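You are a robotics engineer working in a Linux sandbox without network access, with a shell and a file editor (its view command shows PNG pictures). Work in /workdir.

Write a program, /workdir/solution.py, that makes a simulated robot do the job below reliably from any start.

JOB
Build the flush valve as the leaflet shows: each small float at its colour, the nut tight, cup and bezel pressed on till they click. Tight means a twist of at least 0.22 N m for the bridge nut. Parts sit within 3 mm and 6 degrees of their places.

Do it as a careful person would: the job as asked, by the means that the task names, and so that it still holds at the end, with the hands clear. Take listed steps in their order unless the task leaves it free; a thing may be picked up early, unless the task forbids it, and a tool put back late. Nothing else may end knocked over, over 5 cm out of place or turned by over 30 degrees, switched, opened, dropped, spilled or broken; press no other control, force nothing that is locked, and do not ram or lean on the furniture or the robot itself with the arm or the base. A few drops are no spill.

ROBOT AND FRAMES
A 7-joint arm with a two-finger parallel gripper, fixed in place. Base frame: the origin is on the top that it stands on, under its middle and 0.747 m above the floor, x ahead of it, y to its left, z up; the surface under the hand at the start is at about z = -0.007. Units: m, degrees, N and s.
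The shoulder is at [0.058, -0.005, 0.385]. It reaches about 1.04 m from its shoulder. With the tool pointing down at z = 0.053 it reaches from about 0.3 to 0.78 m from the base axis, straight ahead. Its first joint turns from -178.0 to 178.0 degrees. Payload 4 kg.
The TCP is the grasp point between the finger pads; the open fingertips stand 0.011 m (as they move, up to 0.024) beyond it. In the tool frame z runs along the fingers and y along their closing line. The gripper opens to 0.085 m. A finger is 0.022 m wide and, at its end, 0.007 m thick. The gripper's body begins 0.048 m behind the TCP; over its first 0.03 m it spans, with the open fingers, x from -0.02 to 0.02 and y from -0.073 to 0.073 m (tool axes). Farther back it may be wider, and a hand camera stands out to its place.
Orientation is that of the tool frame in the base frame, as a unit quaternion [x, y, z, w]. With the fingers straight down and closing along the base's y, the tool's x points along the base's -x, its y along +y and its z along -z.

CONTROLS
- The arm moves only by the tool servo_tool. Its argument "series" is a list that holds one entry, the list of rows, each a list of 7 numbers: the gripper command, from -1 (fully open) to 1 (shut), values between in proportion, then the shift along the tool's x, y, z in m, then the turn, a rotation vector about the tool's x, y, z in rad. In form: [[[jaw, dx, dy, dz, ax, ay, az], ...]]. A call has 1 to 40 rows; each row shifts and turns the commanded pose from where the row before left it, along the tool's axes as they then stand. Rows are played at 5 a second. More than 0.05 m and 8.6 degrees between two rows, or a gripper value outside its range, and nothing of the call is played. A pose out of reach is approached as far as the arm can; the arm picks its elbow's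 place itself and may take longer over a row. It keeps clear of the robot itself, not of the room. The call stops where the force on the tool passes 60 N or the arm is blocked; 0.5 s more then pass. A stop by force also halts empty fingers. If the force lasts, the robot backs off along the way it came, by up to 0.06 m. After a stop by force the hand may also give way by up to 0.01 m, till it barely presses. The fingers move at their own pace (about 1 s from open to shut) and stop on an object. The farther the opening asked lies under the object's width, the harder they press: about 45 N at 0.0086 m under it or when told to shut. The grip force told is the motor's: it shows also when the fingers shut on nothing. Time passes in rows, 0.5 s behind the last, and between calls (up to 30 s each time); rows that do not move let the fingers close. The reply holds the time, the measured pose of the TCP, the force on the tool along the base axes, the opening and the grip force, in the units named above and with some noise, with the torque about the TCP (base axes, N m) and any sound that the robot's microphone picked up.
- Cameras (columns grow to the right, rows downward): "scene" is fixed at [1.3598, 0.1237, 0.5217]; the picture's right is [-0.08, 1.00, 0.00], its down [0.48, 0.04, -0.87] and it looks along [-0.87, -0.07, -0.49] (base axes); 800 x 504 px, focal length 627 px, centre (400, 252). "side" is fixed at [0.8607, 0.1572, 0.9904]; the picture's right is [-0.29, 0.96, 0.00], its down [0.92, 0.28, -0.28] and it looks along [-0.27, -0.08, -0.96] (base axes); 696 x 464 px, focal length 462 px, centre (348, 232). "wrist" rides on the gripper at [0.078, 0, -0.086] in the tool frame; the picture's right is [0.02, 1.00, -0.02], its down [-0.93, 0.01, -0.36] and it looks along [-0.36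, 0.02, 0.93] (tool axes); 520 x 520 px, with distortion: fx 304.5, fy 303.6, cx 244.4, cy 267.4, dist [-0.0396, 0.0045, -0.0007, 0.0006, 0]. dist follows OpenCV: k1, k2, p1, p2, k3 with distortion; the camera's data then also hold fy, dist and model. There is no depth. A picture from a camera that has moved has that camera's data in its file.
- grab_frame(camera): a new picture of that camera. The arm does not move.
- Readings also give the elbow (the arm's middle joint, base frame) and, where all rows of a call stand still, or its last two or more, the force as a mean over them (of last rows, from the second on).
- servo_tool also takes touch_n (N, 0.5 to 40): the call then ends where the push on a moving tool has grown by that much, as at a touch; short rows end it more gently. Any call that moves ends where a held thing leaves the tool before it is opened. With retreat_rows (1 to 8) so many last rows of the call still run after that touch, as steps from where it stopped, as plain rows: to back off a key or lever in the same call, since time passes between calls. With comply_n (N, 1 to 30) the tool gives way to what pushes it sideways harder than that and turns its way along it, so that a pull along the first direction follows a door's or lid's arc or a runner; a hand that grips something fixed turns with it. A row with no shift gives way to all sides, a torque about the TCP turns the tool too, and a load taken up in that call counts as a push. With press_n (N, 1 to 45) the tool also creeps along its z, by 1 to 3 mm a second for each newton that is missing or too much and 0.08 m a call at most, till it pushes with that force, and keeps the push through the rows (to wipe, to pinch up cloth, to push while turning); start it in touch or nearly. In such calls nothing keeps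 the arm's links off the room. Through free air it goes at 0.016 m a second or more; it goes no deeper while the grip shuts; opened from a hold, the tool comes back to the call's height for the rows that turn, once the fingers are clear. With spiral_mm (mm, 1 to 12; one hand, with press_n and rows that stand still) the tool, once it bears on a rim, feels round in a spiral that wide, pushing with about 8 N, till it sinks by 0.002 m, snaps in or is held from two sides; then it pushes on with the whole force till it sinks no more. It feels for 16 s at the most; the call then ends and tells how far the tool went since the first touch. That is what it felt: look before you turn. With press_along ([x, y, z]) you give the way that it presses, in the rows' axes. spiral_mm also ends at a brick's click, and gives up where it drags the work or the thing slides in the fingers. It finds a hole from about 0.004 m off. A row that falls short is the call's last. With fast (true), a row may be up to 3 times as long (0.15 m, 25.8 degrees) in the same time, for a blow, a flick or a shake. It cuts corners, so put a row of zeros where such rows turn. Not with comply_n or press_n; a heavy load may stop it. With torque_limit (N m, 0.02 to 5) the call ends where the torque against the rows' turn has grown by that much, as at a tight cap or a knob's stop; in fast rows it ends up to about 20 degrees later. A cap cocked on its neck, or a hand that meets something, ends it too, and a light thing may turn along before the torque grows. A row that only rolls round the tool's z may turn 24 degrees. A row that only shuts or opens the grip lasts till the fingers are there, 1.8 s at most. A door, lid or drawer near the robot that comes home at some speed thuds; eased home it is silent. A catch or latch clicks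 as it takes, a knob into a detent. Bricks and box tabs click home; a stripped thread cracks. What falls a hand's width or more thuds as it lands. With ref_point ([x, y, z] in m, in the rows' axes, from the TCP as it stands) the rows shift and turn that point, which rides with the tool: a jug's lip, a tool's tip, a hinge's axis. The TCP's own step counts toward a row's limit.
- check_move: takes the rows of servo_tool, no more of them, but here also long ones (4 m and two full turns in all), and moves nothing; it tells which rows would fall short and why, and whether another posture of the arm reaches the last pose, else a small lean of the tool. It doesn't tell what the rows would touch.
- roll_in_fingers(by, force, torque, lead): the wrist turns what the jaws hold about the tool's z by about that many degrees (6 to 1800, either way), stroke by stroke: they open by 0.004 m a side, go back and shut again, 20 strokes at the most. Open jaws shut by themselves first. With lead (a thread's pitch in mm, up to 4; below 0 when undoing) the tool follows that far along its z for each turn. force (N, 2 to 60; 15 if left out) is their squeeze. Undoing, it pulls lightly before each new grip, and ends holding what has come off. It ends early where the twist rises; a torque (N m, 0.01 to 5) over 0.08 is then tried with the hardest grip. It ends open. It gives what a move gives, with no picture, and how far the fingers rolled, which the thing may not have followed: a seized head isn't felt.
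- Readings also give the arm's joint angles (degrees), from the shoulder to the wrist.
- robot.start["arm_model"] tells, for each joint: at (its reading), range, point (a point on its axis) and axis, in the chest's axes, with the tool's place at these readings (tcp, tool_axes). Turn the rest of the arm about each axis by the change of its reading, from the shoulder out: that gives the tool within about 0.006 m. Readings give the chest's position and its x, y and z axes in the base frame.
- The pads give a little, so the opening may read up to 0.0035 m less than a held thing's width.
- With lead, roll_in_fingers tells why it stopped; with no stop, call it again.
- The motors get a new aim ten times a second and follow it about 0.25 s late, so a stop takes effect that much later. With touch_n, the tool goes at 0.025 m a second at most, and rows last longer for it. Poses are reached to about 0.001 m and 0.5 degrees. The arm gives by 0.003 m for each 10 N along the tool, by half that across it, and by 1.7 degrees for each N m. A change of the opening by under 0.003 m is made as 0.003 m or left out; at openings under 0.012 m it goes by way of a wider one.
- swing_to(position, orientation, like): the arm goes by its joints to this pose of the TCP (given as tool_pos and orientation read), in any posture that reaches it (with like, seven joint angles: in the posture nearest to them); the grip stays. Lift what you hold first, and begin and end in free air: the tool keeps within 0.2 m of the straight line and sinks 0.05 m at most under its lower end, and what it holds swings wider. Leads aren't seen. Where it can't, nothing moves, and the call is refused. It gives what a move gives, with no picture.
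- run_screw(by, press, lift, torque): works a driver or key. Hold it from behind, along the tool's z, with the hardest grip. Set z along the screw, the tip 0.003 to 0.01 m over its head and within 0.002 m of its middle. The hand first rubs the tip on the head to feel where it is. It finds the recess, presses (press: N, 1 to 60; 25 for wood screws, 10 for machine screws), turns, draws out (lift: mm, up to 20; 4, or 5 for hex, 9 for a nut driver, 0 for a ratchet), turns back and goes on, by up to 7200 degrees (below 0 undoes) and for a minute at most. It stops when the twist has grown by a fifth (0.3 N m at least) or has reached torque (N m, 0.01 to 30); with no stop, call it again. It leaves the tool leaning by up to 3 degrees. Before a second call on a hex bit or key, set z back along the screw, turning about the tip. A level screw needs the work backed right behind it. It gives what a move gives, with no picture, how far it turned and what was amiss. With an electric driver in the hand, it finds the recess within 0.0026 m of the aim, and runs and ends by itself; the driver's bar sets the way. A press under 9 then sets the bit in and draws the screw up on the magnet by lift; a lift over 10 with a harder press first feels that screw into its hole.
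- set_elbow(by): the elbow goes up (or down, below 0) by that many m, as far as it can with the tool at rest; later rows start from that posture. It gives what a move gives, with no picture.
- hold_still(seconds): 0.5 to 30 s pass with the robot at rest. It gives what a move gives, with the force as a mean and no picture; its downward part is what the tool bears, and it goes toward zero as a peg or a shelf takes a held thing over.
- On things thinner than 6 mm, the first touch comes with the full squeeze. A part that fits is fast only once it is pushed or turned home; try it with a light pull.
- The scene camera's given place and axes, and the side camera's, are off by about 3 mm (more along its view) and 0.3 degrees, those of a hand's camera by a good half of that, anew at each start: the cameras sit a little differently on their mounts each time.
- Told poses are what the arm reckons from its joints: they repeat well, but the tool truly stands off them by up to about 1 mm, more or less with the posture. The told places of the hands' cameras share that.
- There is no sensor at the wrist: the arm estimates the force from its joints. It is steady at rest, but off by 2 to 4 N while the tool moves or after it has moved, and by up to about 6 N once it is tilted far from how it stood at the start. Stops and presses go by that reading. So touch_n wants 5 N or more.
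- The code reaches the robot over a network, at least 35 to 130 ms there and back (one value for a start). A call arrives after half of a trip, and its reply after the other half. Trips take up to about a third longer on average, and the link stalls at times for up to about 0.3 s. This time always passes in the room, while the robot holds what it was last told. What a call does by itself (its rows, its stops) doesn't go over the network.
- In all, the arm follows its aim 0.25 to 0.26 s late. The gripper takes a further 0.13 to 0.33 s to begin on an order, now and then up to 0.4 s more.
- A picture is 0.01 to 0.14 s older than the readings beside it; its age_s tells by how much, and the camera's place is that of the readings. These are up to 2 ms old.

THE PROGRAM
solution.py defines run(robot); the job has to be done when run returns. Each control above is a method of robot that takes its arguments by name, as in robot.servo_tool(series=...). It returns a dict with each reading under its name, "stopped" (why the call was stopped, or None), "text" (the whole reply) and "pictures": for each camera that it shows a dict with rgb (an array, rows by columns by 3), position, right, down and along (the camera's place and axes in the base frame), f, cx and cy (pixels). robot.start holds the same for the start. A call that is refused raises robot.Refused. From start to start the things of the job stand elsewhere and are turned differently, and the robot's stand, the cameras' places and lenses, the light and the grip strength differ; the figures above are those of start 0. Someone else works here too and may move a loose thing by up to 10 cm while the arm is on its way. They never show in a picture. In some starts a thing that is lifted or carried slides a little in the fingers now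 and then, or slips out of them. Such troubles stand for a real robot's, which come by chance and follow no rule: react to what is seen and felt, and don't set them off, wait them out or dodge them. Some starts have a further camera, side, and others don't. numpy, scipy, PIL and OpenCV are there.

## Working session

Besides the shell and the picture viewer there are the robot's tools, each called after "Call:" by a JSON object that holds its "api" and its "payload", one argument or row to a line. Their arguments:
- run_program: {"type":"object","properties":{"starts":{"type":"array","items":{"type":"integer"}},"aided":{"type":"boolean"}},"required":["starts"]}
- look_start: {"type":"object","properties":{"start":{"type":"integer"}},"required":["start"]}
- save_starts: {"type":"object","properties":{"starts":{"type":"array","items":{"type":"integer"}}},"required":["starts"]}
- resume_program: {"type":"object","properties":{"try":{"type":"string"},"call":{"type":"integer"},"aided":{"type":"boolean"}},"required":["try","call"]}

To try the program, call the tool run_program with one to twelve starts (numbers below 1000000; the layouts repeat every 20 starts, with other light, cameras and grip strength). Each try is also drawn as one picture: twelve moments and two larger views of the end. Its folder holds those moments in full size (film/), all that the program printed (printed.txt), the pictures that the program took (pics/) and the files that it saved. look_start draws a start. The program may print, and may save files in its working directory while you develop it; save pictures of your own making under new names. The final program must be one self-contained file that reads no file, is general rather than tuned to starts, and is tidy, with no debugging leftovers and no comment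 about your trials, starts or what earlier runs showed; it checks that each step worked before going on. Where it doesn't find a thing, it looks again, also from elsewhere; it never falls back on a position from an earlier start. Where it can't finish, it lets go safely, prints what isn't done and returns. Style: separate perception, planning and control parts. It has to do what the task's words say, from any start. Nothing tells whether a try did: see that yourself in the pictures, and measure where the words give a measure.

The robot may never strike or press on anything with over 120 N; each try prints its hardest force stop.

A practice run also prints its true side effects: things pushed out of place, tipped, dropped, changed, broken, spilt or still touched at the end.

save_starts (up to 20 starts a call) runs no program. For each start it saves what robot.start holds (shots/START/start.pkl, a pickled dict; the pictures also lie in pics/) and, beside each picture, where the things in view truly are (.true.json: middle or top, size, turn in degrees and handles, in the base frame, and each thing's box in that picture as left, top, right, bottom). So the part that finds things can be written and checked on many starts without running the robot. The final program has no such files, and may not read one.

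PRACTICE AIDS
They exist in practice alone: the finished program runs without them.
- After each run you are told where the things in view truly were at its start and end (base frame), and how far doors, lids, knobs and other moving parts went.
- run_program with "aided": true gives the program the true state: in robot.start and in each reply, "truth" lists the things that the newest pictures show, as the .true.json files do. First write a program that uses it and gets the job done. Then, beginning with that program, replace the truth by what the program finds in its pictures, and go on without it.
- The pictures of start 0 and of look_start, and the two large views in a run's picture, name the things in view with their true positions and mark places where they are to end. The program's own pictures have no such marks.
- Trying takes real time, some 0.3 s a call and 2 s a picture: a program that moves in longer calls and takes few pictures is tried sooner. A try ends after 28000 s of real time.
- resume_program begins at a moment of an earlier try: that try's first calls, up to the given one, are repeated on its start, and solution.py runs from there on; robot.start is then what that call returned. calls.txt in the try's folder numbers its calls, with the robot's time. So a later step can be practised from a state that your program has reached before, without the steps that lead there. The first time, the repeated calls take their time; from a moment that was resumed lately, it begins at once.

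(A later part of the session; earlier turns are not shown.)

```bash
cd /workdir && wc -l src/* && cat src/00_head.py src/10_shapes.py src/11_kit.py src/12_hand.py src/14_place.py
```

```text
    57 src/00_head.py
   166 src/10_shapes.py
    76 src/11_kit.py
    36 src/12_hand.py
    59 src/14_place.py
    80 src/20_camera.py
   101 src/22_fit.py
    56 src/24_mount.py
    60 src/25_topview.py
   228 src/26_find.py
    55 src/28_hold.py
    95 src/30_kinematics.py
   146 src/32_space.py
    17 src/34_views.py
   214 src/36_grasps.py
    75 src/40_arm.py
   139 src/42_pilot.py
   139 src/44_scout.py
   254 src/46_fitter.py
  2053 total
"""Builds the flush valve from its loose parts, in the leaflet's order.

The file has four parts:
  models      the shapes of the kit and of the hand
  perception  finds and measures those shapes in pictures
  planning    chooses grasps, views and arm postures that are clear of everything
  control     moves the arm and runs the steps, checking each before the next

Lengths are in metres and angles in radians, unless a name says otherwise.
"""
import copy
from contextlib import suppress
from dataclasses import dataclass, field, replace
from functools import cached_property
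from itertools import islice, product
from types import SimpleNamespace

import cv2
import numpy as np
from scipy.spatial import cKDTree
from scipy.spatial.transform import Rotation

MM = 0.001
DEG = np.pi / 180
UP = np.array([0.0, 0.0, 1.0])
FLAT = np.array([1.0, 1.0, 0.0])
PIXEL_SHIFT = 0.5


def turn(vector):
    """Rotation matrix of a rotation vector."""
    return cv2.Rodrigues(np.asarray(vector, float))[0]


def turns_about(axis, angles):
    cross = np.cross(np.eye(3), axis)
    return np.eye(3) + np.sin(angles)[:, None, None] * cross + (1 - np.cos(angles))[:, None, None] * (cross @ cross)


def turn_vector(matrix):
    return Rotation.from_matrix(matrix).as_rotvec()


def unit(vectors):
    return vectors / np.maximum(np.linalg.norm(vectors, axis=-1, keepdims=True), 1e-12)


def wrap(angle):
    return (angle + np.pi) % (2 * np.pi) - np.pi


def bearing(vector):
    return float(np.arctan2(vector[1], vector[0]))


def level_distance(a, b):
    return float(np.hypot(a[0] - b[0], a[1] - b[1]))


# ======================================================================================================
# Models
# ======================================================================================================

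class Shape:
    """A union of upright tubes and of boxes, given in millimetres at the kit's nominal size.

    tubes: (x, y, bore radius, outer radius, bottom, top) and boxes: (x0, x1, y0, y1, z0, z1); a seventh
    number rounds the top edge. circles: (x, y, z, radius) and lines: (start, end) are further edges.
    """

    def __init__(self, tubes=(), boxes=(), circles=(), lines=()):
        tubes, boxes = (np.array([(*row, 0)[:7] for row in rows], float).reshape(-1, 7) * MM for rows in (tubes, boxes))
        self.tubes, self.boxes = tubes[:, :6], boxes[:, :6].reshape(-1, 3, 2)
        rings = [(*circle, 0) for circle in np.array(circles, float).reshape(-1, 4) * MM]
        self.columns = np.array([*self.tubes, *((x, y, 0, r, z, z) for x, y, z, r, _ in rings)]).reshape(-1, 6)
        for x, y, bore, outer, bottom, top, rounding in tubes:
            rings += [(x, y, top, outer, rounding), (x, y, bottom, outer, 0)]
            rings += [(x, y, z, bore, 0) for z in (top, bottom) if bore > 0]
        self.rings = [ring for ring in rings if rings.count(ring) == 1]
        self.lines = [(start, end, 0) for start, end in np.array(lines, float).reshape(-1, 2, 3) * MM]
        for x0, x1, y0, y1, z0, z1, rounding in boxes:
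            corners = [(x0, y0), (x1, y0), (x1, y1), (x0, y1)]
            for a, b in zip(corners, corners[1:] + corners[:1]):
                self.lines += [(np.array([*a, z1]), np.array([*b, z1]), rounding),
                               (np.array([*a, z0]), np.array([*b, z0]), 0)]
        self.height = max([*self.columns[:, 5], *self.boxes[:, 2, 1]], default=0.0)
        self.radius = max([*self.tubes[:, 3], *np.hypot(self.boxes[:, 0, 1], self.boxes[:, 1, 1])], default=0.0)
        spans = [*self.boxes, *([(x - r, x + r), (y - r, y + r), (bottom, top)] for x, y, _, r, bottom, top in self.columns)]
        self.corners = np.array([corner for span in spans for corner in product(*span)])

    def outline(self, eye):
        """Points on the edges that show from `eye`, their tangents and the number of the edge of each."""
        edges = []
        for x, y, z, r, rounding in self.rings:
            angles = np.linspace(0, 2 * np.pi, int(np.clip(r / MM * 5, 20, 72)), endpoint=False)
            cos, sin, zero = np.cos(angles), np.sin(angles), 0 * angles
            edges.append((np.stack([x + r * cos, y + r * sin, z + zero], 1), np.stack([-sin, cos, zero], 1), rounding))
        lines = list(self.lines)
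        for x, y, _, r, bottom, top in self.tubes:
            away = level_distance(eye, (x, y))
            for side in (-1, 1) if away > 1.2 * r else ():
                angle = bearing(eye[:2] - (x, y)) + side * np.arccos(r / away)
                foot = np.array([x + r * np.cos(angle), y + r * np.sin(angle), 0])
                lines.append((foot + bottom * UP, foot + top * UP, 0))
        for start, end, rounding in lines:
            count = int(np.clip(np.linalg.norm(end - start) / (1.5 * MM), 3, 36))
            share = (np.arange(count)[:, None] + 1) / (count + 1)
            edges.append((start + share * (end - start), np.tile(unit(end - start), (count, 1)), rounding))
        points, tangents = np.vstack([edge[0] for edge in edges]), np.vstack([edge[1] for edge in edges])
        numbers = np.repeat(np.arange(len(edges)), [len(edge[0]) for edge in edges])
        rounding = np.array([edge[2] for edge in edges])[numbers]
        seen = ~self.hides(points, eye, -0.15 * MM) & ~self.hides(points + unit(eye - points) * MM, eye, -0.01 * MM)
        # A rounded edge shows only on the far side, where the line of sight grazes it.
        outward, grazed = np.cross(tangents, UP), unit(np.cross(tangents, eye - points))
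        seen &= (rounding == 0) | (grazed[:, 2] > 0)
        points = points + rounding[:, None] * (grazed - outward - UP)
        return points[seen], tangents[seen], numbers[seen]

    def core(self):
        """Points within the material; wherever they show in a picture, it has the shape's colour."""
        angles = np.linspace(0, 2 * np.pi, 16, endpoint=False)
        ring = np.c_[np.cos(angles), np.sin(angles), 0 * angles]
        return np.vstack([(x, y, top - MM) + ring * (bore + outer) / 2 for x, y, bore, outer, _, top in self.tubes]
                         + [box[:, 1] * (0.8 * ring + UP) for box in self.boxes])

    def hides(self, points, eye, grow):
        """Whether the shape, grown by a margin, lies between each point and the eye."""
        rays = eye - points
        rays = np.where(np.abs(rays) < 1e-9, 1e-9, rays)
        hidden = np.zeros(len(points), bool)
        for x, y, bore, outer, bottom, top in self.tubes:
            spans = (np.array([bottom - grow, top + grow]) - points[:, 2:]) / rays[:, 2:]
            first, last = np.maximum(spans.min(1), 0), np.minimum(spans.max(1), 1)
            start, slope = points[:, :2] - (x, y), rays[:, :2]
            nearest = np.clip(-(start * slope).sum(1) / (slope * slope).sum(1), first, last)
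            near, a, b = (np.linalg.norm(start + slope * t[:, None], axis=1) for t in (nearest, first, last))
            hidden |= (first < last) & (near < outer + grow) & ((np.maximum(a, b) > bore - grow) | (bore == 0))
        for box in self.boxes:
            spans = (box + (-grow, grow) - points[:, :, None]) / rays[:, :, None]
            hidden |= np.maximum(spans.min(2).max(1), 0) < np.minimum(spans.max(2).min(1), 1)
        return hidden

    def distance(self, points):
        """Distance of points from the shape with its bores filled; below zero inside."""
        px, py, pz = along = np.ascontiguousarray(points.T)
        overs = [np.array([np.sqrt((px - x) ** 2 + (py - y) ** 2) - outer, np.maximum(bottom - pz, pz - top)])
                 for x, y, _, outer, bottom, top in self.columns]
        overs += [np.maximum(box[:, :1] - along, along - box[:, 1:]) for box in self.boxes]
        return np.min([np.sqrt((np.maximum(over, 0) ** 2).sum(0)) + np.minimum(over.max(0), 0) for over in overs], 0)


@dataclass
class Solid:
    """A shape at a place: `pos` is the middle of its underside."""
    shape: Shape
    pos: np.ndarray
    rot: np.ndarray = field(default_factory=lambda: np.eye(3))
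    scale: float = 1.0

    def to_base(self, local):
        return self.pos + self.scale * np.asarray(local) @ self.rot.T

    def to_local(self, points):
        return (points - self.pos) @ self.rot / self.scale

    def hides(self, points, eye):
        return self.shape.hides(self.to_local(points), self.to_local(eye), 1.2 * MM)

    def distance(self, points):
        return self.scale * self.shape.distance(self.to_local(points))

    def bounds(self, margin):
        corners = self.to_base(self.shape.corners)
        return corners.min(0) - margin, corners.max(0) + margin

    def moved(self, shift=(0, 0, 0), spin=(0, 0, 0), about=None, growth=0.0):
        about = self.pos if about is None else about
        rot = turn(spin)
        return Solid(self.shape, about + shift + rot @ (self.pos - about), rot @ self.rot, self.scale + growth)

    def upside_down(self):
        return self.moved(spin=self.rot[:, 1] * np.pi, about=self.middle)

    def carried_by(self, pos, rot):
        """This solid, given in a frame at (pos, rot), in the base frame."""
        return Solid(self.shape, pos + rot @ self.pos, rot @ self.rot, self.scale)

    def seen_from(self, pos, rot):
        """This solid in the frame at (pos, rot)."""
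        return Solid(self.shape, rot.T @ (self.pos - pos), rot.T @ self.rot, self.scale)

    @property
    def height(self):
        return self.scale * self.shape.height

    @property
    def radius(self):
        return self.scale * self.shape.radius

    @property
    def axis(self):
        return self.rot[:, 2]

    @property
    def middle(self):
        return self.pos + self.axis * self.height / 2

    @property
    def top(self):
        return self.pos + self.axis * self.height

    @property
    def lean(self):
        """The angle between the axis and the vertical."""
        return float(np.arccos(np.clip(self.axis[2], -1, 1)))

    @property
    def highest(self):
        return self.middle[2] + abs(self.axis[2]) * self.height / 2 + np.sin(self.lean) * self.radius

    @property
    def yaw(self):
        return bearing(self.rot[:, 0])


@dataclass(eq=False)
class Part:
    """A part of the kit. Its sizes are millimetres at the kit's nominal size.

    post: what it goes onto, the tube or the rod at a colour mark. entry and seat: the height of its underside
    over the body's where it first meets the valve, and where it ends. width and grip_height: how wide it is
    where the pads take it, and how far down on it they reach. best_tilt: the hand's tilt that suits it best.
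    run: how far over its seat it rests until it is screwed or pressed home.
    """
    name: str
    shape: Shape
    colour: tuple
    post: str
    entry: float
    seat: float
    width: float
    grip_height: float
    best_tilt: float = 30 * DEG
    fastening: str = "loose"
    run: float = 0.0
    is_soft: bool = False

    @property
    def is_round(self):
        return not len(self.shape.boxes)

    @property
    def fits_either_way_up(self):
        return len(self.shape.tubes) < 2


def turned(*tubes, **further):
    return Shape(tubes=[(0, 0, *tube) for tube in tubes], **further)


ROD_OFFSET, ROD_TOP, SHOULDER_TOP, NECK_TOP, CUP_TOP, RING_TOP = 50, 140, 122, 168, 186, 199
NUT_PITCH = 1.5
BODY = Shape(
    tubes=[(0, 0, 0, 30.9, 16, 31.7), (0, 0, 0, 12.9, 31.7, SHOULDER_TOP, 0.01), (0, 0, 0, 10, SHOULDER_TOP, 165, 0.01),
           (-ROD_OFFSET, 0, 0, 2.9, 33, 135, 0.01), (ROD_OFFSET, 0, 0, 2.9, 33, 135, 0.01)],
    boxes=[(-78, 78, -58.2, 58.2, 0.8, 16, 5), (-61.4, 61.4, -11.5, 11.5, 16, 33, 2.5)],
    circles=[(0, 0, NECK_TOP, 8.7), (-ROD_OFFSET, 0, 139.8, 1.9), (ROD_OFFSET, 0, 139.8, 1.9)])
PLATE, PLATE_COLOUR = Shape(boxes=[(-78, 78, -58, 58, 0, 12)]), (88, 118, 148)
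BRIDGE = Shape(boxes=[(-62, 62, -19, 19, 0, 9)], circles=[(0, 0, 9, 10.7), (-50, 0, 9, 3.7), (50, 0, 9, 3.7)])
PARTS = [
    Part("valve seal", turned((13.9, 27.8, 0, 3.4), (13.9, 17.6, 3.4, 12.5)), (150, 66, 54), "tube", NECK_TOP, 32, 36, 4.6, is_soft=True),
    Part("valve piston", turned((13.7, 27, 0, 4.7), (13.7, 21.8, 4.7, 25.6)), (140, 153, 156), "tube", NECK_TOP, 45, 44, 8),
    Part("main float", turned((13.7, 25.8, 0, 39.4)), (68, 120, 190), "tube", NECK_TOP, 71, 52, 16),
    Part("short float stop", turned((3.5, 8, 0, 19.2)), (210, 210, 192), "orange", ROD_TOP, 32, 16, 5),
    Part("long float stop", turned((3.5, 8, 0, 45.6)), (210, 210, 192), "green", ROD_TOP, 32, 16, 20),
    Part("full flush float", turned((3.5, 14.9, 0, 27.4)), (212, 133, 60), "orange", ROD_TOP, 52, 30, 8),
    Part("half flush float", turned((3.5, 14.9, 0, 27.4)), (84, 153, 98), "green", ROD_TOP, 78, 30, 8),
    Part("valve bridge", BRIDGE, (230, 236, 237), "tube", NECK_TOP, SHOULDER_TOP, 38, 2.5, 0),
    Part("bridge nut", turned((10.5, 20, 0, 13.2)), (228, 211, 83), "tube", NECK_TOP, 131, 40, 3, 0, "screwed", 5),
    Part("button cup", turned((0, 21.2, 0, 15.3), (21.15, 24.05, 15.3, 29)), (192, 197, 193), "tube", NECK_TOP, 156.5, 48, 13,
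         fastening="pressed", run=2),
    Part("ring button", turned((9.55, 20.1, 0, 25)), (88, 93, 86), "tube", CUP_TOP, 173, 40.4, 15),
    Part("centre button", turned((0, 8.7, 0, 34)), (65, 153, 154), "tube", RING_TOP, 173, 17.5, 21),
    Part("button bezel", turned((24.5, 28, 0, 13), (21.3, 27.8, 13, 14.9)), (215, 195, 100), "tube", CUP_TOP, 176, 57, 3,
         fastening="pressed", run=2),
]
SEAL, CUP, RING_BUTTON, CENTRE_BUTTON, BEZEL = PARTS[0], *PARTS[-4:]
# The parts that go into or over another part rather than onto the body.
GUIDES = {RING_BUTTON: CUP, CENTRE_BUTTON: RING_BUTTON, BEZEL: CUP}
LEAFLET = Shape(boxes=[(-210, 210, 0, 297, -1, 0), (-190, 190, 0, 210, -140, 0)])
LEAFLET_SLOPE = 62 * DEG
ROBOT_STAND = Shape(boxes=[(-130, 130, -130, 210, 0, 100)], tubes=[(60, 0, 0, 50, 100, 430), (-30, 160, 0, 32, 100, 900)])
TRAY_FLOOR, TRAY_RIM, TRAY_HALF_SIZES = 4 * MM, 12 * MM, ((0.09, 0.122), (0.122, 0.16))


def tray_rim(half_width, half_length):
    """The four walls of a tray."""
    x, y, top = half_width / MM, half_length / MM, TRAY_RIM / MM
    return Shape(boxes=[(-x, x, -y, 5 - y, 0, top), (-x, x, y - 5, y, 0, top), (-x, 5 - x, -y, y, 0, top), (x - 5, x, -y, y, 0, top)])


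FULL_OPENING = 85 * MM
PAD_HALF_WIDTH = 11 * MM
# The palm, the box behind it, the camera on its bracket and the wrist's sensor bar (mm, tool frame).
PALM_BOX = (-20, 20, -24, 24, -78, -48)
HAND_BOXES = [PALM_BOX, (-21, 21, -43, 43, -100, -62), (-54, -28, -26, 26, -119, -81),
              (36, 70, -10, 10, -124, -98), (62, 101, -18, 18, -116, -79), (30, 80, -48, 48, -163, -137)]


def tip_reach(opening):
    """How far the fingertips stand beyond the TCP; they swing forward on their links as they close."""
    return float(np.sqrt(57.15 ** 2 - (opening / MM / 2 - 5) ** 2) - 32.2) * MM


def finger_boxes(opening):
    """The pads with their links, in millimetres in the tool frame."""
    half, tip = opening / MM / 2, tip_reach(opening) / MM
    boxes = []
    finger = [(11.3, half, half + 7.5, tip - 37.5, tip), (7.5, half + 6, half + 14, tip - 40, tip - 7),
              (19.5, half + 1, half + 14, tip - 60, tip - 37), (13.5, half + 12, half + 31, tip - 60, tip - 42),
              (19.5, 20, max(half + 32, 64), -90, tip - 58)]
    for width, inner, outer, back, front in finger:
        boxes += [(-width, width, inner, outer, back, front), (-width, width, -outer, -inner, back, front)]
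    return boxes


def pad_outline(opening):
    """The edges of the fully opened pads as the hand's camera sees them."""
    lines = []
    for side in (-1, 1):
        face, strip_in, strip_out = (side * (opening / MM / 2 + depth) for depth in (0, 1.28, 6.34))
        lines += [((11, strip_in, -26), (11, strip_in, 6)), ((11, strip_out, -26), (11, strip_out, 6)),
                  ((11, strip_in, -26.5), (11, strip_out, -26.5)), ((10.5, face, 8.1), (10.5, strip_out, 8.1)),
                  ((-7, face, 11.3), (7, face, 11.3)), ((-11.3, face, -25), (-11.3, face, 6))]
    return Shape(lines=lines)


@dataclass
class Obstacle:
    solid: Solid
    margin: float


class Workplace:
    """What is known of the things on the table."""

    def __init__(self):
        self.table_z, self.scale = -7 * MM, 1.0
        self.body, self.posts = None, {"tube": 0}
        self.loose, self.last_seen, self.fitted = {}, {}, []
        self.trays, self.fixtures = [], [Obstacle(Solid(ROBOT_STAND, np.zeros(3)), 0.02)]

    def measure_by(self, body):
        """Takes the kit's size and the table's height from the valve's body."""
        self.body, self.scale, self.table_z = body, body.scale, body.pos[2]

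    def move_body(self, body):
        self.body = replace(body, pos=body.pos * FLAT + self.table_z * UP)

    def with_body(self, body):
        place = copy.copy(self)
        place.body = body
        return place

    def ground(self, point):
        """The height of what lies under a point: a tray's floor or the table."""
        in_tray = any((np.abs(tray.to_local(point)) < tray.shape.boxes.max((0, 2)))[:2].all() for tray in self.trays)
        return self.table_z + TRAY_FLOOR * in_tray

    def seat(self, part, height=None):
        """The part on its post, at its seat or at another height."""
        spot = np.array([self.posts[part.post], 0, part.seat if height is None else height]) * MM
        return Solid(part.shape, self.body.to_base(spot), self.body.rot, self.scale)

    def is_on_valve(self, solid):
        return self.body.distance(solid.middle[None])[0] < 0.02 and solid.middle[2] > self.table_z + 0.03

    def valve(self):
        return ([self.body] if self.body else []) + [self.seat(part) for part in self.fitted]

    def valve_top(self):
        return max(solid.top[2] for solid in self.valve())

    def valve_range(self):
        """The room in which the valve stands even if someone has pushed it aside."""
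        if self.body is None:
            return []
        top = self.valve_top() - self.body.pos[2]
        return [Obstacle(Solid(turned((0, 170, 0, ROD_TOP * self.scale), (0, 130, 0, top / MM)), self.body.pos), 0.0)]

    def obstacles(self, without=None, valve_margin=8 * MM):
        return (self.fixtures + [Obstacle(tray, 0.5 * MM) for tray in self.trays]
                + [Obstacle(solid, valve_margin) for solid in self.valve()]
                + [Obstacle(solid, 3 * MM) for part, solid in self.loose.items() if part is not without])
```

```bash
cd /workdir && cat src/40_arm.py src/42_pilot.py
```

```text
# ======================================================================================================
# Control
# ======================================================================================================

class StepFailed(Exception):
    """A step did not work out."""


class Arm:
    """The robot's controls in the base frame. `pos` and `rot` are measured, `aim_pos` and `aim_rot` commanded."""

    MAX_ROWS = 40

    def __init__(self, robot):
        self.robot, self.jaw, self.clicked = robot, -1.0, False
        self.read(robot.start)
        self.aim_pos, self.aim_rot = self.pos, self.rot

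    def read(self, reply):
        self.reply = reply
        self.pos, self.rot = np.array(reply["tool_pos"], float), Rotation.from_quat(reply["orientation"]).as_matrix()
        self.joints, self.force = np.radians(reply["joint angles"]), np.array(reply["force"], float)
        self.opening, self.squeeze = reply["gripper_width"], reply["finger_force"]
        self.let_go = "left the tool" in (reply.get("stopped") or "")
        self.clicked |= "snap" in (reply.get("heard") or "")

    def call(self, control, **arguments):
        """Runs a control. Where the tool ends away from its aim, the next move starts from where it is."""
        self.read(getattr(self.robot, control)(**arguments))
        if self.reply["stopped"] or np.linalg.norm(self.pos - self.aim_pos) > 1.6 * MM:
            self.aim_pos = self.pos
        if np.linalg.norm(turn_vector(self.rot.T @ self.aim_rot)) > 0.8 * DEG:
            self.aim_rot = self.rot
        return self.reply

    def play(self, rows, **options):
        return self.call("servo_tool", series=[[[self.jaw, *map(float, row)] for row in rows]], **options)

    def follow(self, spots, rots, rest=1, **options):
        """Takes the tool through poses, one a row. Returns whether it went without being stopped."""
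        for first in range(0, len(spots), self.MAX_ROWS - rest):
            rows = []
            for pos, rot in islice(zip(spots, rots), first, first + self.MAX_ROWS - rest):
                rows.append([*((pos - self.aim_pos) @ self.aim_rot), *turn_vector(self.aim_rot.T @ rot)])
                self.aim_pos, self.aim_rot = pos, rot
            if self.play(rows + [[0] * 6] * rest, **options)["stopped"]:
                return False
        return True

    def move(self, pos, rot=None, step=TRAVEL_STEP, **options):
        """Moves the tool in a straight line, `step` a row."""
        spin = np.zeros(3) if rot is None else turn_vector(self.aim_rot.T @ rot)
        count = 1 + int(max(np.linalg.norm(pos - self.aim_pos) / step, np.linalg.norm(spin) / TRAVEL_TURN))
        rots = [self.aim_rot @ turn(spin * (k + 1) / count) for k in range(count)]
        return self.follow(np.linspace(self.aim_pos, pos, count + 1)[1:], rots, **options)

    def grip(self, opening):
        self.jaw = float(np.clip(1 - 2 * opening / FULL_OPENING, -1, 1))
        self.play([[0] * 6])

    def swing(self, pos, rot, joints):
        """Goes to a pose by the joints. Returns whether it got there."""
        try:
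            self.call("swing_to", position=pos.tolist(), orientation=Rotation.from_matrix(rot).as_quat().tolist(),
                      like=np.degrees(joints).tolist())
        except self.robot.Refused:
            return False
        if not self.reply["stopped"]:
            self.aim_pos, self.aim_rot = pos, rot
        return not self.reply["stopped"]

    def frame(self, camera):
        return self.robot.grab_frame(camera=camera)["pictures"][camera]


class PartLost(StepFailed):
    """The part is no longer between the fingers."""


class NoWay(StepFailed):
    """The hand can't get to where it is wanted."""


class Pilot:
    """Takes the hand, with its camera and whatever it holds, safely about the workplace."""

    CLEAR_HEIGHT = 0.4

    def __init__(self, robot):
        self.arm, self.place, self.hold = Arm(robot), Workplace(), None
        self.space = Space(Kinematics(robot.start), self.place)
        self.mount = CameraMount(robot.start["pictures"]["wrist"], self.arm)
        self.mount.measure_by_pads(robot.start["pictures"]["wrist"], self.arm.opening)

    def held(self):
        return self.hold.solid.carried_by(self.arm.pos, self.arm.rot)

    def look(self):
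        """A picture from the hand's camera. A held part is checked in it."""
        data = self.arm.frame("wrist")
        if self.arm.opening > FULL_OPENING - 0.6 * MM and self.place.body is None:
            self.mount.measure_by_pads(data, self.arm.opening)
        picture = self.mount.picture(data, self.arm)
        if self.hold:
            if self.grip_is_empty() or not self.hold.follow(picture):
                self.place.last_seen[self.hold.part], self.hold = self.held().middle, None
                self.arm.call("hold_still", seconds=2)
                raise PartLost("it slipped out of the fingers")
            picture.held = self.hold.solid.carried_by(picture.hand.pos, picture.hand.rot)
        return picture

    def grip_is_empty(self):
        return self.arm.opening < jaw_opening(self.hold.part, self.hold.solid) - 7 * MM

    def carry_out(self, motion):
        """Runs a motion and returns whether the way was free.

        The robot halts when the load on its fingers fades. That may be a lost part, but also the soft seal
        giving way or the fingertips coming off a rim, so the motion goes on if nothing is missing.
        """
        for _ in range(4):
            free, halted = motion(), self.arm.let_go
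            if self.hold and (halted or self.grip_is_empty()):
                self.look()
            if not halted:
                break
        return free

    def expect_free(self, motion):
        if not self.carry_out(motion):
            raise StepFailed(f"the arm was stopped ({self.arm.reply['stopped']})")

    def feel(self, pos, step, force=7):
        """Moves until something is touched. Returns whether the way was free."""
        return self.carry_out(lambda: self.arm.move(pos, step=step, touch_n=force))

    def move(self, pos, rot=None, step=TRAVEL_STEP):
        self.expect_free(lambda: self.arm.move(pos, rot, step))

    def follow(self, way):
        spots, rots = way

        def onward():
            away = np.linalg.norm(spots - self.arm.aim_pos, axis=1) + 0.1 * np.linalg.norm(rots - self.arm.aim_rot, axis=(1, 2))
            first = away.argmin() if self.arm.let_go else 0
            return self.arm.follow(spots[first:], rots[first:])

        self.expect_free(onward)

    def rise_to(self, z, step=TRAVEL_STEP):
        if z > self.arm.aim_pos[2]:
            self.move(self.arm.aim_pos * FLAT + UP * z, step=step)

    def settle(self, pos, rot, sway=4 * MM):
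        """Brings the fingertips, or the underside of what they hold, exactly to their place for a pose of the tool.

        The joints stick a little, but alike on the same way, so it comes the same way again with its aim corrected.
        """
        point = self.hold.solid.pos if self.hold else UP * tip_reach(self.arm.opening)
        way = np.outer([1, 1, 0, 0, 0, 0], sway * unit(np.cross(UP, pos))) + np.outer([6, 6, 6, 6, 3, 0], MM * UP)
        aim = pos
        for gain in (1.0, 0.6, 0.6, 0.5, 0.5):
            self.follow((aim + way, np.array([rot] * len(way))))
            miss = FLAT * (self.arm.pos - pos + (self.arm.rot - rot) @ point)
            if np.linalg.norm(miss) < 0.28 * MM:
                return
            aim = aim - gain * miss

    def travel(self, reaches):
        """Goes to the start of the best of the reaches that the arm can get to, and returns that one."""
        if not reaches:
            raise NoWay("there is no room for the hand")
        balls = hand_balls(self.arm.opening, self.hold and self.hold.solid)
        reach = self.space.route(self.arm, reaches, balls)
        if reach is None:
            self.change_posture(reaches, balls)
            reach = self.space.route(self.arm, reaches, balls)
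        if reach is None:
            raise NoWay("the arm has no way there")
        self.follow(reach.way)
        return reach

    def change_posture(self, reaches, balls):
        """High over the table, swings the arm into a posture from which one of the reaches can be had."""
        self.go_clear()
        for pos, rot, joints in self.space.postures_over(reaches, self.CLEAR_HEIGHT, balls):
            if self.arm.swing(pos, rot, joints):
                break
        self.check_grip()

    def go_clear(self):
        """Takes the hand high over the table."""
        spot = Space.EASY_RADIUS * unit(self.arm.pos * FLAT) + UP * self.CLEAR_HEIGHT
        headings = heading_of(self.arm.rot) + np.array([0, 30, -30, 60, -60]) * DEG
        reaches = [Reach(spot[None], tool_frame(heading, 10 * DEG)) for heading in headings]
        reach = self.space.route(self.arm, reaches, hand_balls(self.arm.opening, self.hold and self.hold.solid))
        if reach is None:
            self.rise_to(self.CLEAR_HEIGHT)
        else:
            self.follow(reach.way)

    def view(self, eye, points):
        """A picture of the points from `eye` or, where the camera can't be there, from higher up and nearer in."""
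        easy = Space.EASY_RADIUS * unit(eye * FLAT) + UP * max(eye[2], 0.5)
        for share in (0.0, 0.2, 0.5, 1.0):
            reaches = plan_views(self.space, self.mount, eye + share * (easy - eye), np.atleast_2d(points))
            if len(reaches) > 2:
                break
        self.travel(reaches)
        if self.hold is None and self.arm.jaw > -1:
            self.arm.grip(FULL_OPENING)
        return self.look()
```

```bash
cd /workdir && cat src/44_scout.py src/46_fitter.py
```

```text
class Scout:
    """Looks for the things of the job and keeps the workplace up to date."""

    def __init__(self, pilot):
        self.pilot, self.place = pilot, pilot.place

    def unfitted(self):
        held = self.pilot.hold and self.pilot.hold.part
        return [part for part in PARTS if part not in self.place.fitted and part is not held]

    def survey(self):
        """Finds the body, the leaflet, the trays and the parts."""
        pilot, place = self.pilot, self.place
        pilot.rise_to(pilot.CLEAR_HEIGHT)
        side = 1 if pilot.arm.pos[1] > 0 else -1
        pictures = [self.overview(side * angle) for angle in (36 * DEG, 0, -36 * DEG)]
        body = find_body(pictures, place, REACH_AREA)
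        for angle in (-side * 70 * DEG, side * 70 * DEG):
            if body is None or abs(angle - bearing(body.pos)) < 58 * DEG:
                pictures.append(self.overview(angle))
        for chosen in (pictures, *([picture] for picture in reversed(pictures))):
            body = body or find_body(chosen, place, REACH_AREA)
        if body is None:
            raise StepFailed("the valve body is nowhere to be seen")
        place.measure_by(body)
        leaflet = find_leaflet(pictures + [Picture(pilot.arm.frame("scene"))], place.table_z)
        if leaflet is not None:
            place.fixtures.append(Obstacle(leaflet, 0.02))
        self.study_body(pictures)
        for tray, score in find_trays(TopView(pictures, REACH_AREA, place.table_z + TRAY_RIM, 6 * MM), half_turn(4), 5):
            taken = any(level_distance(tray.pos, other.pos) < 0.2 for other in place.trays)
            if score > 0.45 and not taken and len(place.loose) < len(PARTS):
                self.study_tray(tray)

    def overview(self, angle):
        outward = np.array([np.cos(angle), np.sin(angle), 0])
        return self.pilot.view(0.48 * outward + 0.57 * UP, 0.58 * outward)

    def study_body(self, overviews):
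        """Measures the body from both of its long sides and reads its colour marks."""
        place = self.place
        outline = np.array([(x, y, z) for x in (-0.08, 0.08) for y, z in ((-0.06, 0), (0.06, 0), (0, 0.17))])
        for along, aside, height in ((0, 0.12, 0.33), (0, 0.13, 0.32), (0.04, 0.15, 0.3), (-0.04, 0.16, 0.3)):
            pictures, before = [], place.body
            for side in (1, -1):
                pictures.append(self.pilot.view(place.body.to_base((along, side * aside, height)), place.body.to_base(outline)))
                self.follow_body(pictures[-1])
            if level_distance(before.pos, place.body.pos) > 8 * MM:
                continue
            body, fit = refine(place.body, pictures, across=3 * MM, height=3 * MM, growth=0.02, reaches=WIDE_REACHES)
            redder = max((read_marks(body, picture) for picture in pictures), key=abs)
            if fit.support > BODY_SHOWN and abs(redder) > 0.1:
                body, spin = gauge_body(body, overviews + pictures)
                self.pilot.mount.turn_view(spin)
                place.measure_by(body)
                place.posts.update(orange=np.sign(redder) * ROD_OFFSET, green=-np.sign(redder) * ROD_OFFSET)
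                return
        raise StepFailed("the colour marks on the valve body can't be made out")

    def follow_body(self, picture):
        """Returns whether the picture shows the body where it was; if not, looks from above where it is now."""
        place, before = self.place, self.place.body
        body, fit = measure_body(place, [picture])
        if fit.support > BODY_SHOWN and level_distance(body.pos, before.pos) < 3 * MM:
            return True
        for offset in ((0, 0, 0.42), (-0.1, 0.1, 0.45), (-0.1, -0.1, 0.55)):
            body = find_body([self.pilot.view(before.pos + offset, before.pos)], place, around(before.pos, 0.3))
            if body is not None:
                place.move_body(body)
                return False
        raise StepFailed("the valve body is no longer to be seen")

    def expect_body(self):
        """A picture from where the hand is, which has to show the body where it was."""
        picture = self.pilot.look()
        if not self.follow_body(picture):
            raise StepFailed("the valve is no longer where it was")
        return picture

    def inspect(self, part, pictures):
        """The part as it sits on its post. If the pictures leave a doubt, two more are taken."""
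        place = self.place
        if not pictures or not self.follow_body(pictures[-1]):
            pictures = self.view_post(part)
        solid, fit = find_on_post(part, pictures, place)
        if fit.support < STILL_THERE or not is_seated(solid, place.seat(part), part.run):
            pictures = pictures + self.view_post(part)
            solid, fit = find_on_post(part, pictures, place)
        seen = fit.support - colour_doubt(solid, part.colour, pictures) > 0.35
        if seen and solid.pos[2] < place.seat(part, part.entry - 3).pos[2]:
            return solid
        place.fitted.remove(part)
        place.last_seen[part] = solid.middle
        if seen:
            place.loose[part] = solid
        raise StepFailed("it is not on its post")

    def view_post(self, part):
        seat = self.place.seat(part)
        over = seat.top * FLAT + UP * (self.place.valve_top() + 0.15)
        return [self.pilot.view(over + side * 0.09 * seat.rot[:, 1], seat.top) for side in (1, -1)]

    def view_twice(self, spot, apart, height=0.29):
        """Two pictures of the table round a spot."""
        patch = spot * FLAT + grid(0.15, 0.1)
        return [self.pilot.view(spot * FLAT + side * apart / 2 + height * UP, patch) for side in (1, -1)]

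    def study_tray(self, guess):
        place, area = self.place, around(guess.pos, 0.23)
        pictures = self.view_twice(guess.pos, 0.12 * guess.rot[:, 1])
        yaws = guess.yaw + np.arange(-4, 4.5) * DEG
        (tray, score), = find_trays(TopView(pictures, area, place.table_z + TRAY_RIM, 2 * MM), yaws, 1)
        known = len(place.loose)
        place.trays.append(tray)
        update_parts(place, pictures, area, PARTS)
        if score < 0.55 or len(place.loose) <= known:
            place.trays.pop()

    def look_round(self, spot, reach):
        """A picture from where the hand is, in which the parts round a spot are checked."""
        picture = self.pilot.look()
        update_parts(self.place, [picture], around(spot, reach), self.unfitted())
        return picture

    def search(self, part):
        """Returns whether a missing part is found: where it was, on the trays or round the valve."""
        place = self.place
        start = place.last_seen.get(part, place.body.pos)
        trays = [tray.pos for tray in place.trays]
        spots = sorted([start, place.body.pos] + trays, key=lambda spot: level_distance(spot, start))
        for height, spot in product((0.29, 0.45), spots + [(tray + place.body.pos) / 2 for tray in trays]):
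            with suppress(NoWay):
                pictures = self.view_twice(spot, 0.1 * unit(np.cross(UP, spot)), height)
                update_parts(place, pictures, around(spot, 0.75 * height), self.unfitted(), fallen=[part])
            if part in place.loose:
                return True
        return False


class Fitter:
    """Takes the parts and fits them to the valve."""

    ATTEMPTS = 10
    NUT_TORQUE = 0.3
    # Where a part is tried next (mm off its aim) each time that it meets an edge instead of going on.
    PROBES = [(0, 0, 0)] * 2 + [(radius * np.cos(angle), radius * np.sin(angle), 0)
                                for radius in (0.8, 1.5) for angle in np.array([0, 180, 60, 240, 120, 300]) * DEG]

    def __init__(self, pilot, scout):
        self.pilot, self.scout, self.arm, self.place, self.space = pilot, scout, pilot.arm, pilot.place, pilot.space
        self.taken_from, self.failed_grasps = None, []

    def fit(self, part):
        """Fits one part. After a mishap it goes on from whatever state that left the part in."""
        self.failed_grasps, self.arm.clicked = [], False
        for attempt in range(1, self.ATTEMPTS + 1):
            try:
                solid = self.scout.inspect(part, []) if part in self.place.fitted else self.bring(part)
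                if not is_seated(solid, self.place.seat(part), part.run):
                    self.push_down(part, solid)
                if part.fastening != "loose":
                    self.fasten(part)
                return
            except StepFailed as failure:
                if attempt == self.ATTEMPTS:
                    raise
                print(f"{part.name}: {failure}; trying again")

    def bring(self, part):
        """Takes the part to its post, and returns it as it sits there."""
        if self.pilot.hold is None:
            if part not in self.place.loose and not self.scout.search(part):
                self.place.fitted.append(part)
                return self.scout.inspect(part, [])
            self.pick(part)
        self.put(part)
        return self.withdraw(part)

    def pick(self, part):
        pilot, place, arm = self.pilot, self.place, self.arm
        reach = self.go_over(part)
        arm.grip(jaw_opening(part, reach.grasp, reach.gap))
        solid, pictures = place.loose[part], []
        low = reach.path[-1] + UP * (solid.highest + 0.03 - reach.path[-1][2])
        for spot, distance in ((None, 0.14), (low, 0.09)):
            if spot is not None:
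                pilot.move(spot)
            pictures.append(self.scout.look_round(solid.middle, distance))
            if part not in place.loose or level_distance(place.loose[part].middle, solid.middle) > 5 * MM:
                raise StepFailed("it is no longer where it was")
            if not pick_is_clear(self.space, part, reach):
                raise StepFailed("something is in the way of the fingers")
        solid, _ = refine(place.loose[part], pictures, place.valve())
        pos, rot = nearest_tool_pose(part, reach.grasp, solid, reach.rot)
        (pilot.settle if reach.gap < PICK_GAP else pilot.move)(pos * FLAT + low * UP, rot)
        self.failed_grasps.append(rot)
        if not pilot.feel(pos, 4 * MM, 9):
            pilot.rise_to(low[2])
            raise StepFailed("the fingers met something")
        self.close_on(part, solid, reach.grasp)
        self.failed_grasps.pop()
        if not place.is_on_valve(solid):
            self.taken_from = solid.middle
        pilot.rise_to(max(pos[2] + HOVER, place.valve_top() + 0.05 if place.is_on_valve(solid) else 0), 0.015)
        pilot.look()

    def go_over(self, part):
        """Takes the hand over a loose part. One that there is no way to is forgotten, to be looked for afresh."""
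        try:
            picks = plan_picks(self.space, part, self.failed_grasps)
            if not picks:
                self.drag_clear(part)
                picks = plan_picks(self.space, part, self.failed_grasps)
            return self.pilot.travel(picks)
        except NoWay:
            self.place.last_seen[part] = self.place.loose.pop(part).middle
            raise

    def drag_clear(self, part):
        pilot, solid = self.pilot, self.place.loose[part]
        above, hooked, end = pilot.travel(plan_drags(self.space, part)).path
        self.arm.grip(0)
        if pilot.feel(hooked, 5 * MM) and pilot.feel(end, 2 * MM):
            self.place.loose[part] = solid.moved(end - hooked)
        pilot.rise_to(above[2])

    def close_on(self, part, solid, grasp):
        pilot, arm, width = self.pilot, self.arm, jaw_opening(part, grasp)
        arm.grip(width - (3 if part.is_soft else 9) * MM)
        picture = pilot.look()
        closing = picture.hand.rot[:, 1]
        solid, fit = refine(solid.moved(closing * ((picture.hand.pos - solid.middle) @ closing)), [picture], across=MM, height=0.0)
        if not -5.5 * MM < arm.opening - width < 3 * MM or fit.support - colour_doubt(solid, part.colour, [picture]) < 0.2:
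            arm.grip(jaw_opening(part, grasp, PICK_GAP))
            pilot.rise_to(arm.pos[2] + HOVER)
            raise StepFailed("the fingers did not close on it")
        pilot.hold = Hold(part, solid, picture)
        del self.place.loose[part]

    def put(self, part):
        pilot, place, arm = self.pilot, self.place, self.arm
        try:
            reach, pictures = pilot.travel(plan_placings(self.space, part, pilot.hold.solid)), []
        except NoWay:
            self.set_down()
            raise StepFailed("it has to be taken another way") from None
        for spot in reach.path[:2]:
            pilot.move(spot)
            pictures.append(self.scout.expect_body())
            pilot.hold.trim(pictures[-1])
        with suppress(PartLost):
            if not self.insert(part, pictures, reach.grasp.carried_by(reach.path[-1], reach.rot).pos[2]):
                pilot.rise_to(reach.path[0][2])
                self.set_down()
                raise StepFailed("it would not go on")
        pilot.hold = None
        place.fitted.append(part)
        arm.grip(jaw_opening(part, reach.grasp, RELEASE_GAP))

    def withdraw(self, part):
        """Takes the empty hand up off the valve, and returns the part as it sits there."""
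        pilot, pictures = self.pilot, []
        pilot.rise_to(self.place.valve_top() + 0.05, 0.015)
        self.arm.grip(FULL_OPENING)
        for spot in sighting_spots(self.arm.aim_pos, self.arm.aim_rot):
            pilot.move(spot)
            pictures.append(pilot.look())
        return self.scout.inspect(part, pictures)

    def aim(self, part, pictures):
        """The part's seat, by the pictures of the valve and of the part that is to guide it."""
        place = self.place
        body, _ = measure_body(place, pictures)
        place.move_body(body)
        seat = place.with_body(body).seat(part)
        if part in GUIDES:
            others = [place.seat(other) for other in place.fitted if other is not GUIDES[part]]
            guide, fit = refine(place.with_body(body).seat(GUIDES[part]), pictures, others, across=MM)
            if fit.support > STILL_THERE:
                seat = seat.moved((guide.pos - seat.pos) * FLAT)
        return seat

    def insert(self, part, pictures, lowest):
        """Lowers the held part along its post until its underside is at `lowest`. Returns whether it went on."""
        pilot, place, arm = self.pilot, self.place, self.arm
        edge = entry = place.seat(part, part.entry).pos[2]
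        bears = lowest < place.seat(part).pos[2] + 0.5 * MM
        lowest += part.run * MM

        def tool_at(seat, z, offset=0):
            return nearest_tool_pose(part, pilot.hold.solid, seat.moved(offset + UP * (z - seat.pos[2])), arm.aim_rot)

        pos, rot = tool_at(self.aim(part, pictures), edge + 5 * MM)
        pilot.move(pos * FLAT + arm.aim_pos * UP, rot)
        if not pilot.feel(pos, 4 * MM):
            return False
        axis = pilot.hold.solid.axis
        for count, probe in enumerate(self.PROBES):
            seat = self.aim(part, pictures + [pilot.look()])
            if pilot.hold.solid.axis @ axis < np.cos(10 * DEG):
                break
            on_post = edge < entry - 3 * MM
            pilot.settle(*tool_at(seat, edge + 1.5 * MM, np.array(probe) * MM), sway=0 if on_post else 4 * MM)
            foot = arm.aim_pos - UP * pilot.hold.solid.carried_by(arm.aim_pos, arm.aim_rot).pos[2]
            if pilot.feel(foot + UP * (edge - 3 * MM), 0.8 * MM, 6):
                pilot.feel(foot + UP * (lowest - 3 * MM * bears), 3 * MM)
            edge = pilot.held().pos[2]
            slides_home = part.fastening == "loose" and edge < entry - 12 * MM and count > 3
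            if edge < lowest + 3 * MM or slides_home:
                return True
            pilot.rise_to(arm.pos[2] + 3 * MM)
        return False

    def approach(self, opening, reaches):
        """Brings the empty hand over the valve, and returns the place that it is to go down to."""
        reach = self.pilot.travel(reaches)
        self.scout.expect_body()
        self.arm.grip(opening)
        return reach.path[-1]

    def push_down(self, part, solid):
        """Frees a part that has caught on its post, so that it slides home."""
        pos = self.approach(*plan_pushes(self.space, part, solid))
        self.pilot.feel(pos - 15 * MM * UP, 2 * MM, 8)
        if not is_seated(self.withdraw(part), self.place.seat(part), part.run):
            raise StepFailed("it is stuck on its post")

    def fasten(self, part):
        """Screws or presses a part home."""
        pos = self.approach(*plan_fastenings(self.space, part))
        try:
            (self.tighten if part.fastening == "screwed" else self.press)(pos)
        finally:
            solid = self.withdraw(part)
        if not is_seated(solid, self.place.seat(part), 0):
            raise StepFailed("it is still above its seat")

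    def tighten(self, pos):
        """Takes the fingers down round the nut and turns it until the twist reaches NUT_TORQUE."""
        if not self.pilot.feel(pos, 3 * MM):
            raise StepFailed("the fingers met something")
        for _ in range(3):
            stop = self.arm.call("roll_in_fingers", by=720, force=20, torque=self.NUT_TORQUE, lead=NUT_PITCH)["stopped"]
            if stop:
                break
        if "torque asked for" not in (stop or ""):
            raise StepFailed("it did not get tight")

    def press(self, pos):
        """Presses on the part's rim with both fingertips, harder and harder, until it clicks."""
        arm = self.arm
        self.pilot.feel(pos - 6 * MM * UP, 2 * MM)
        for force in (15, 25, 35, 45):
            arm.play([[0] * 6] * 10, press_n=force)
            if arm.clicked:
                return
        for _ in range(4):
            if not arm.clicked and arm.force[2] < 52:
                arm.play([[0, 0, 0.7 * MM, 0, 0, 0], [0] * 6])
        if not arm.clicked:
            raise StepFailed("it did not click")

    def set_down(self):
        """Stands the held part on a free spot near where it was taken from."""
        pilot, part, grasp = self.pilot, self.pilot.hold.part, self.pilot.hold.solid
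        reach = pilot.travel(plan_set_downs(self.space, part, grasp, self.taken_from))
        pilot.move(reach.path[-2])
        pilot.feel(reach.path[-1] - 3 * MM * UP, 2 * MM)
        self.place.last_seen[part], pilot.hold = pilot.held().middle, None
        self.arm.grip(jaw_opening(part, grasp, PICK_GAP))
        pilot.rise_to(reach.path[0][2], 0.015)


def run(robot):
    pilot = Pilot(robot)
    scout = Scout(pilot)
    fitter = Fitter(pilot, scout)
    to_do = list(PARTS)
    try:
        scout.survey()
        while to_do:
            fitter.fit(to_do[0])
            to_do.pop(0)
        print("The flush valve is built.")
    except (StepFailed, robot.Refused) as failure:
        print(f"Stopped: {failure}. Not done: {', '.join(part.name for part in to_do)}.")
    with suppress(StepFailed, robot.Refused):
        if pilot.hold:
            fitter.set_down()
    with suppress(StepFailed, robot.Refused):
        pilot.go_clear()
```

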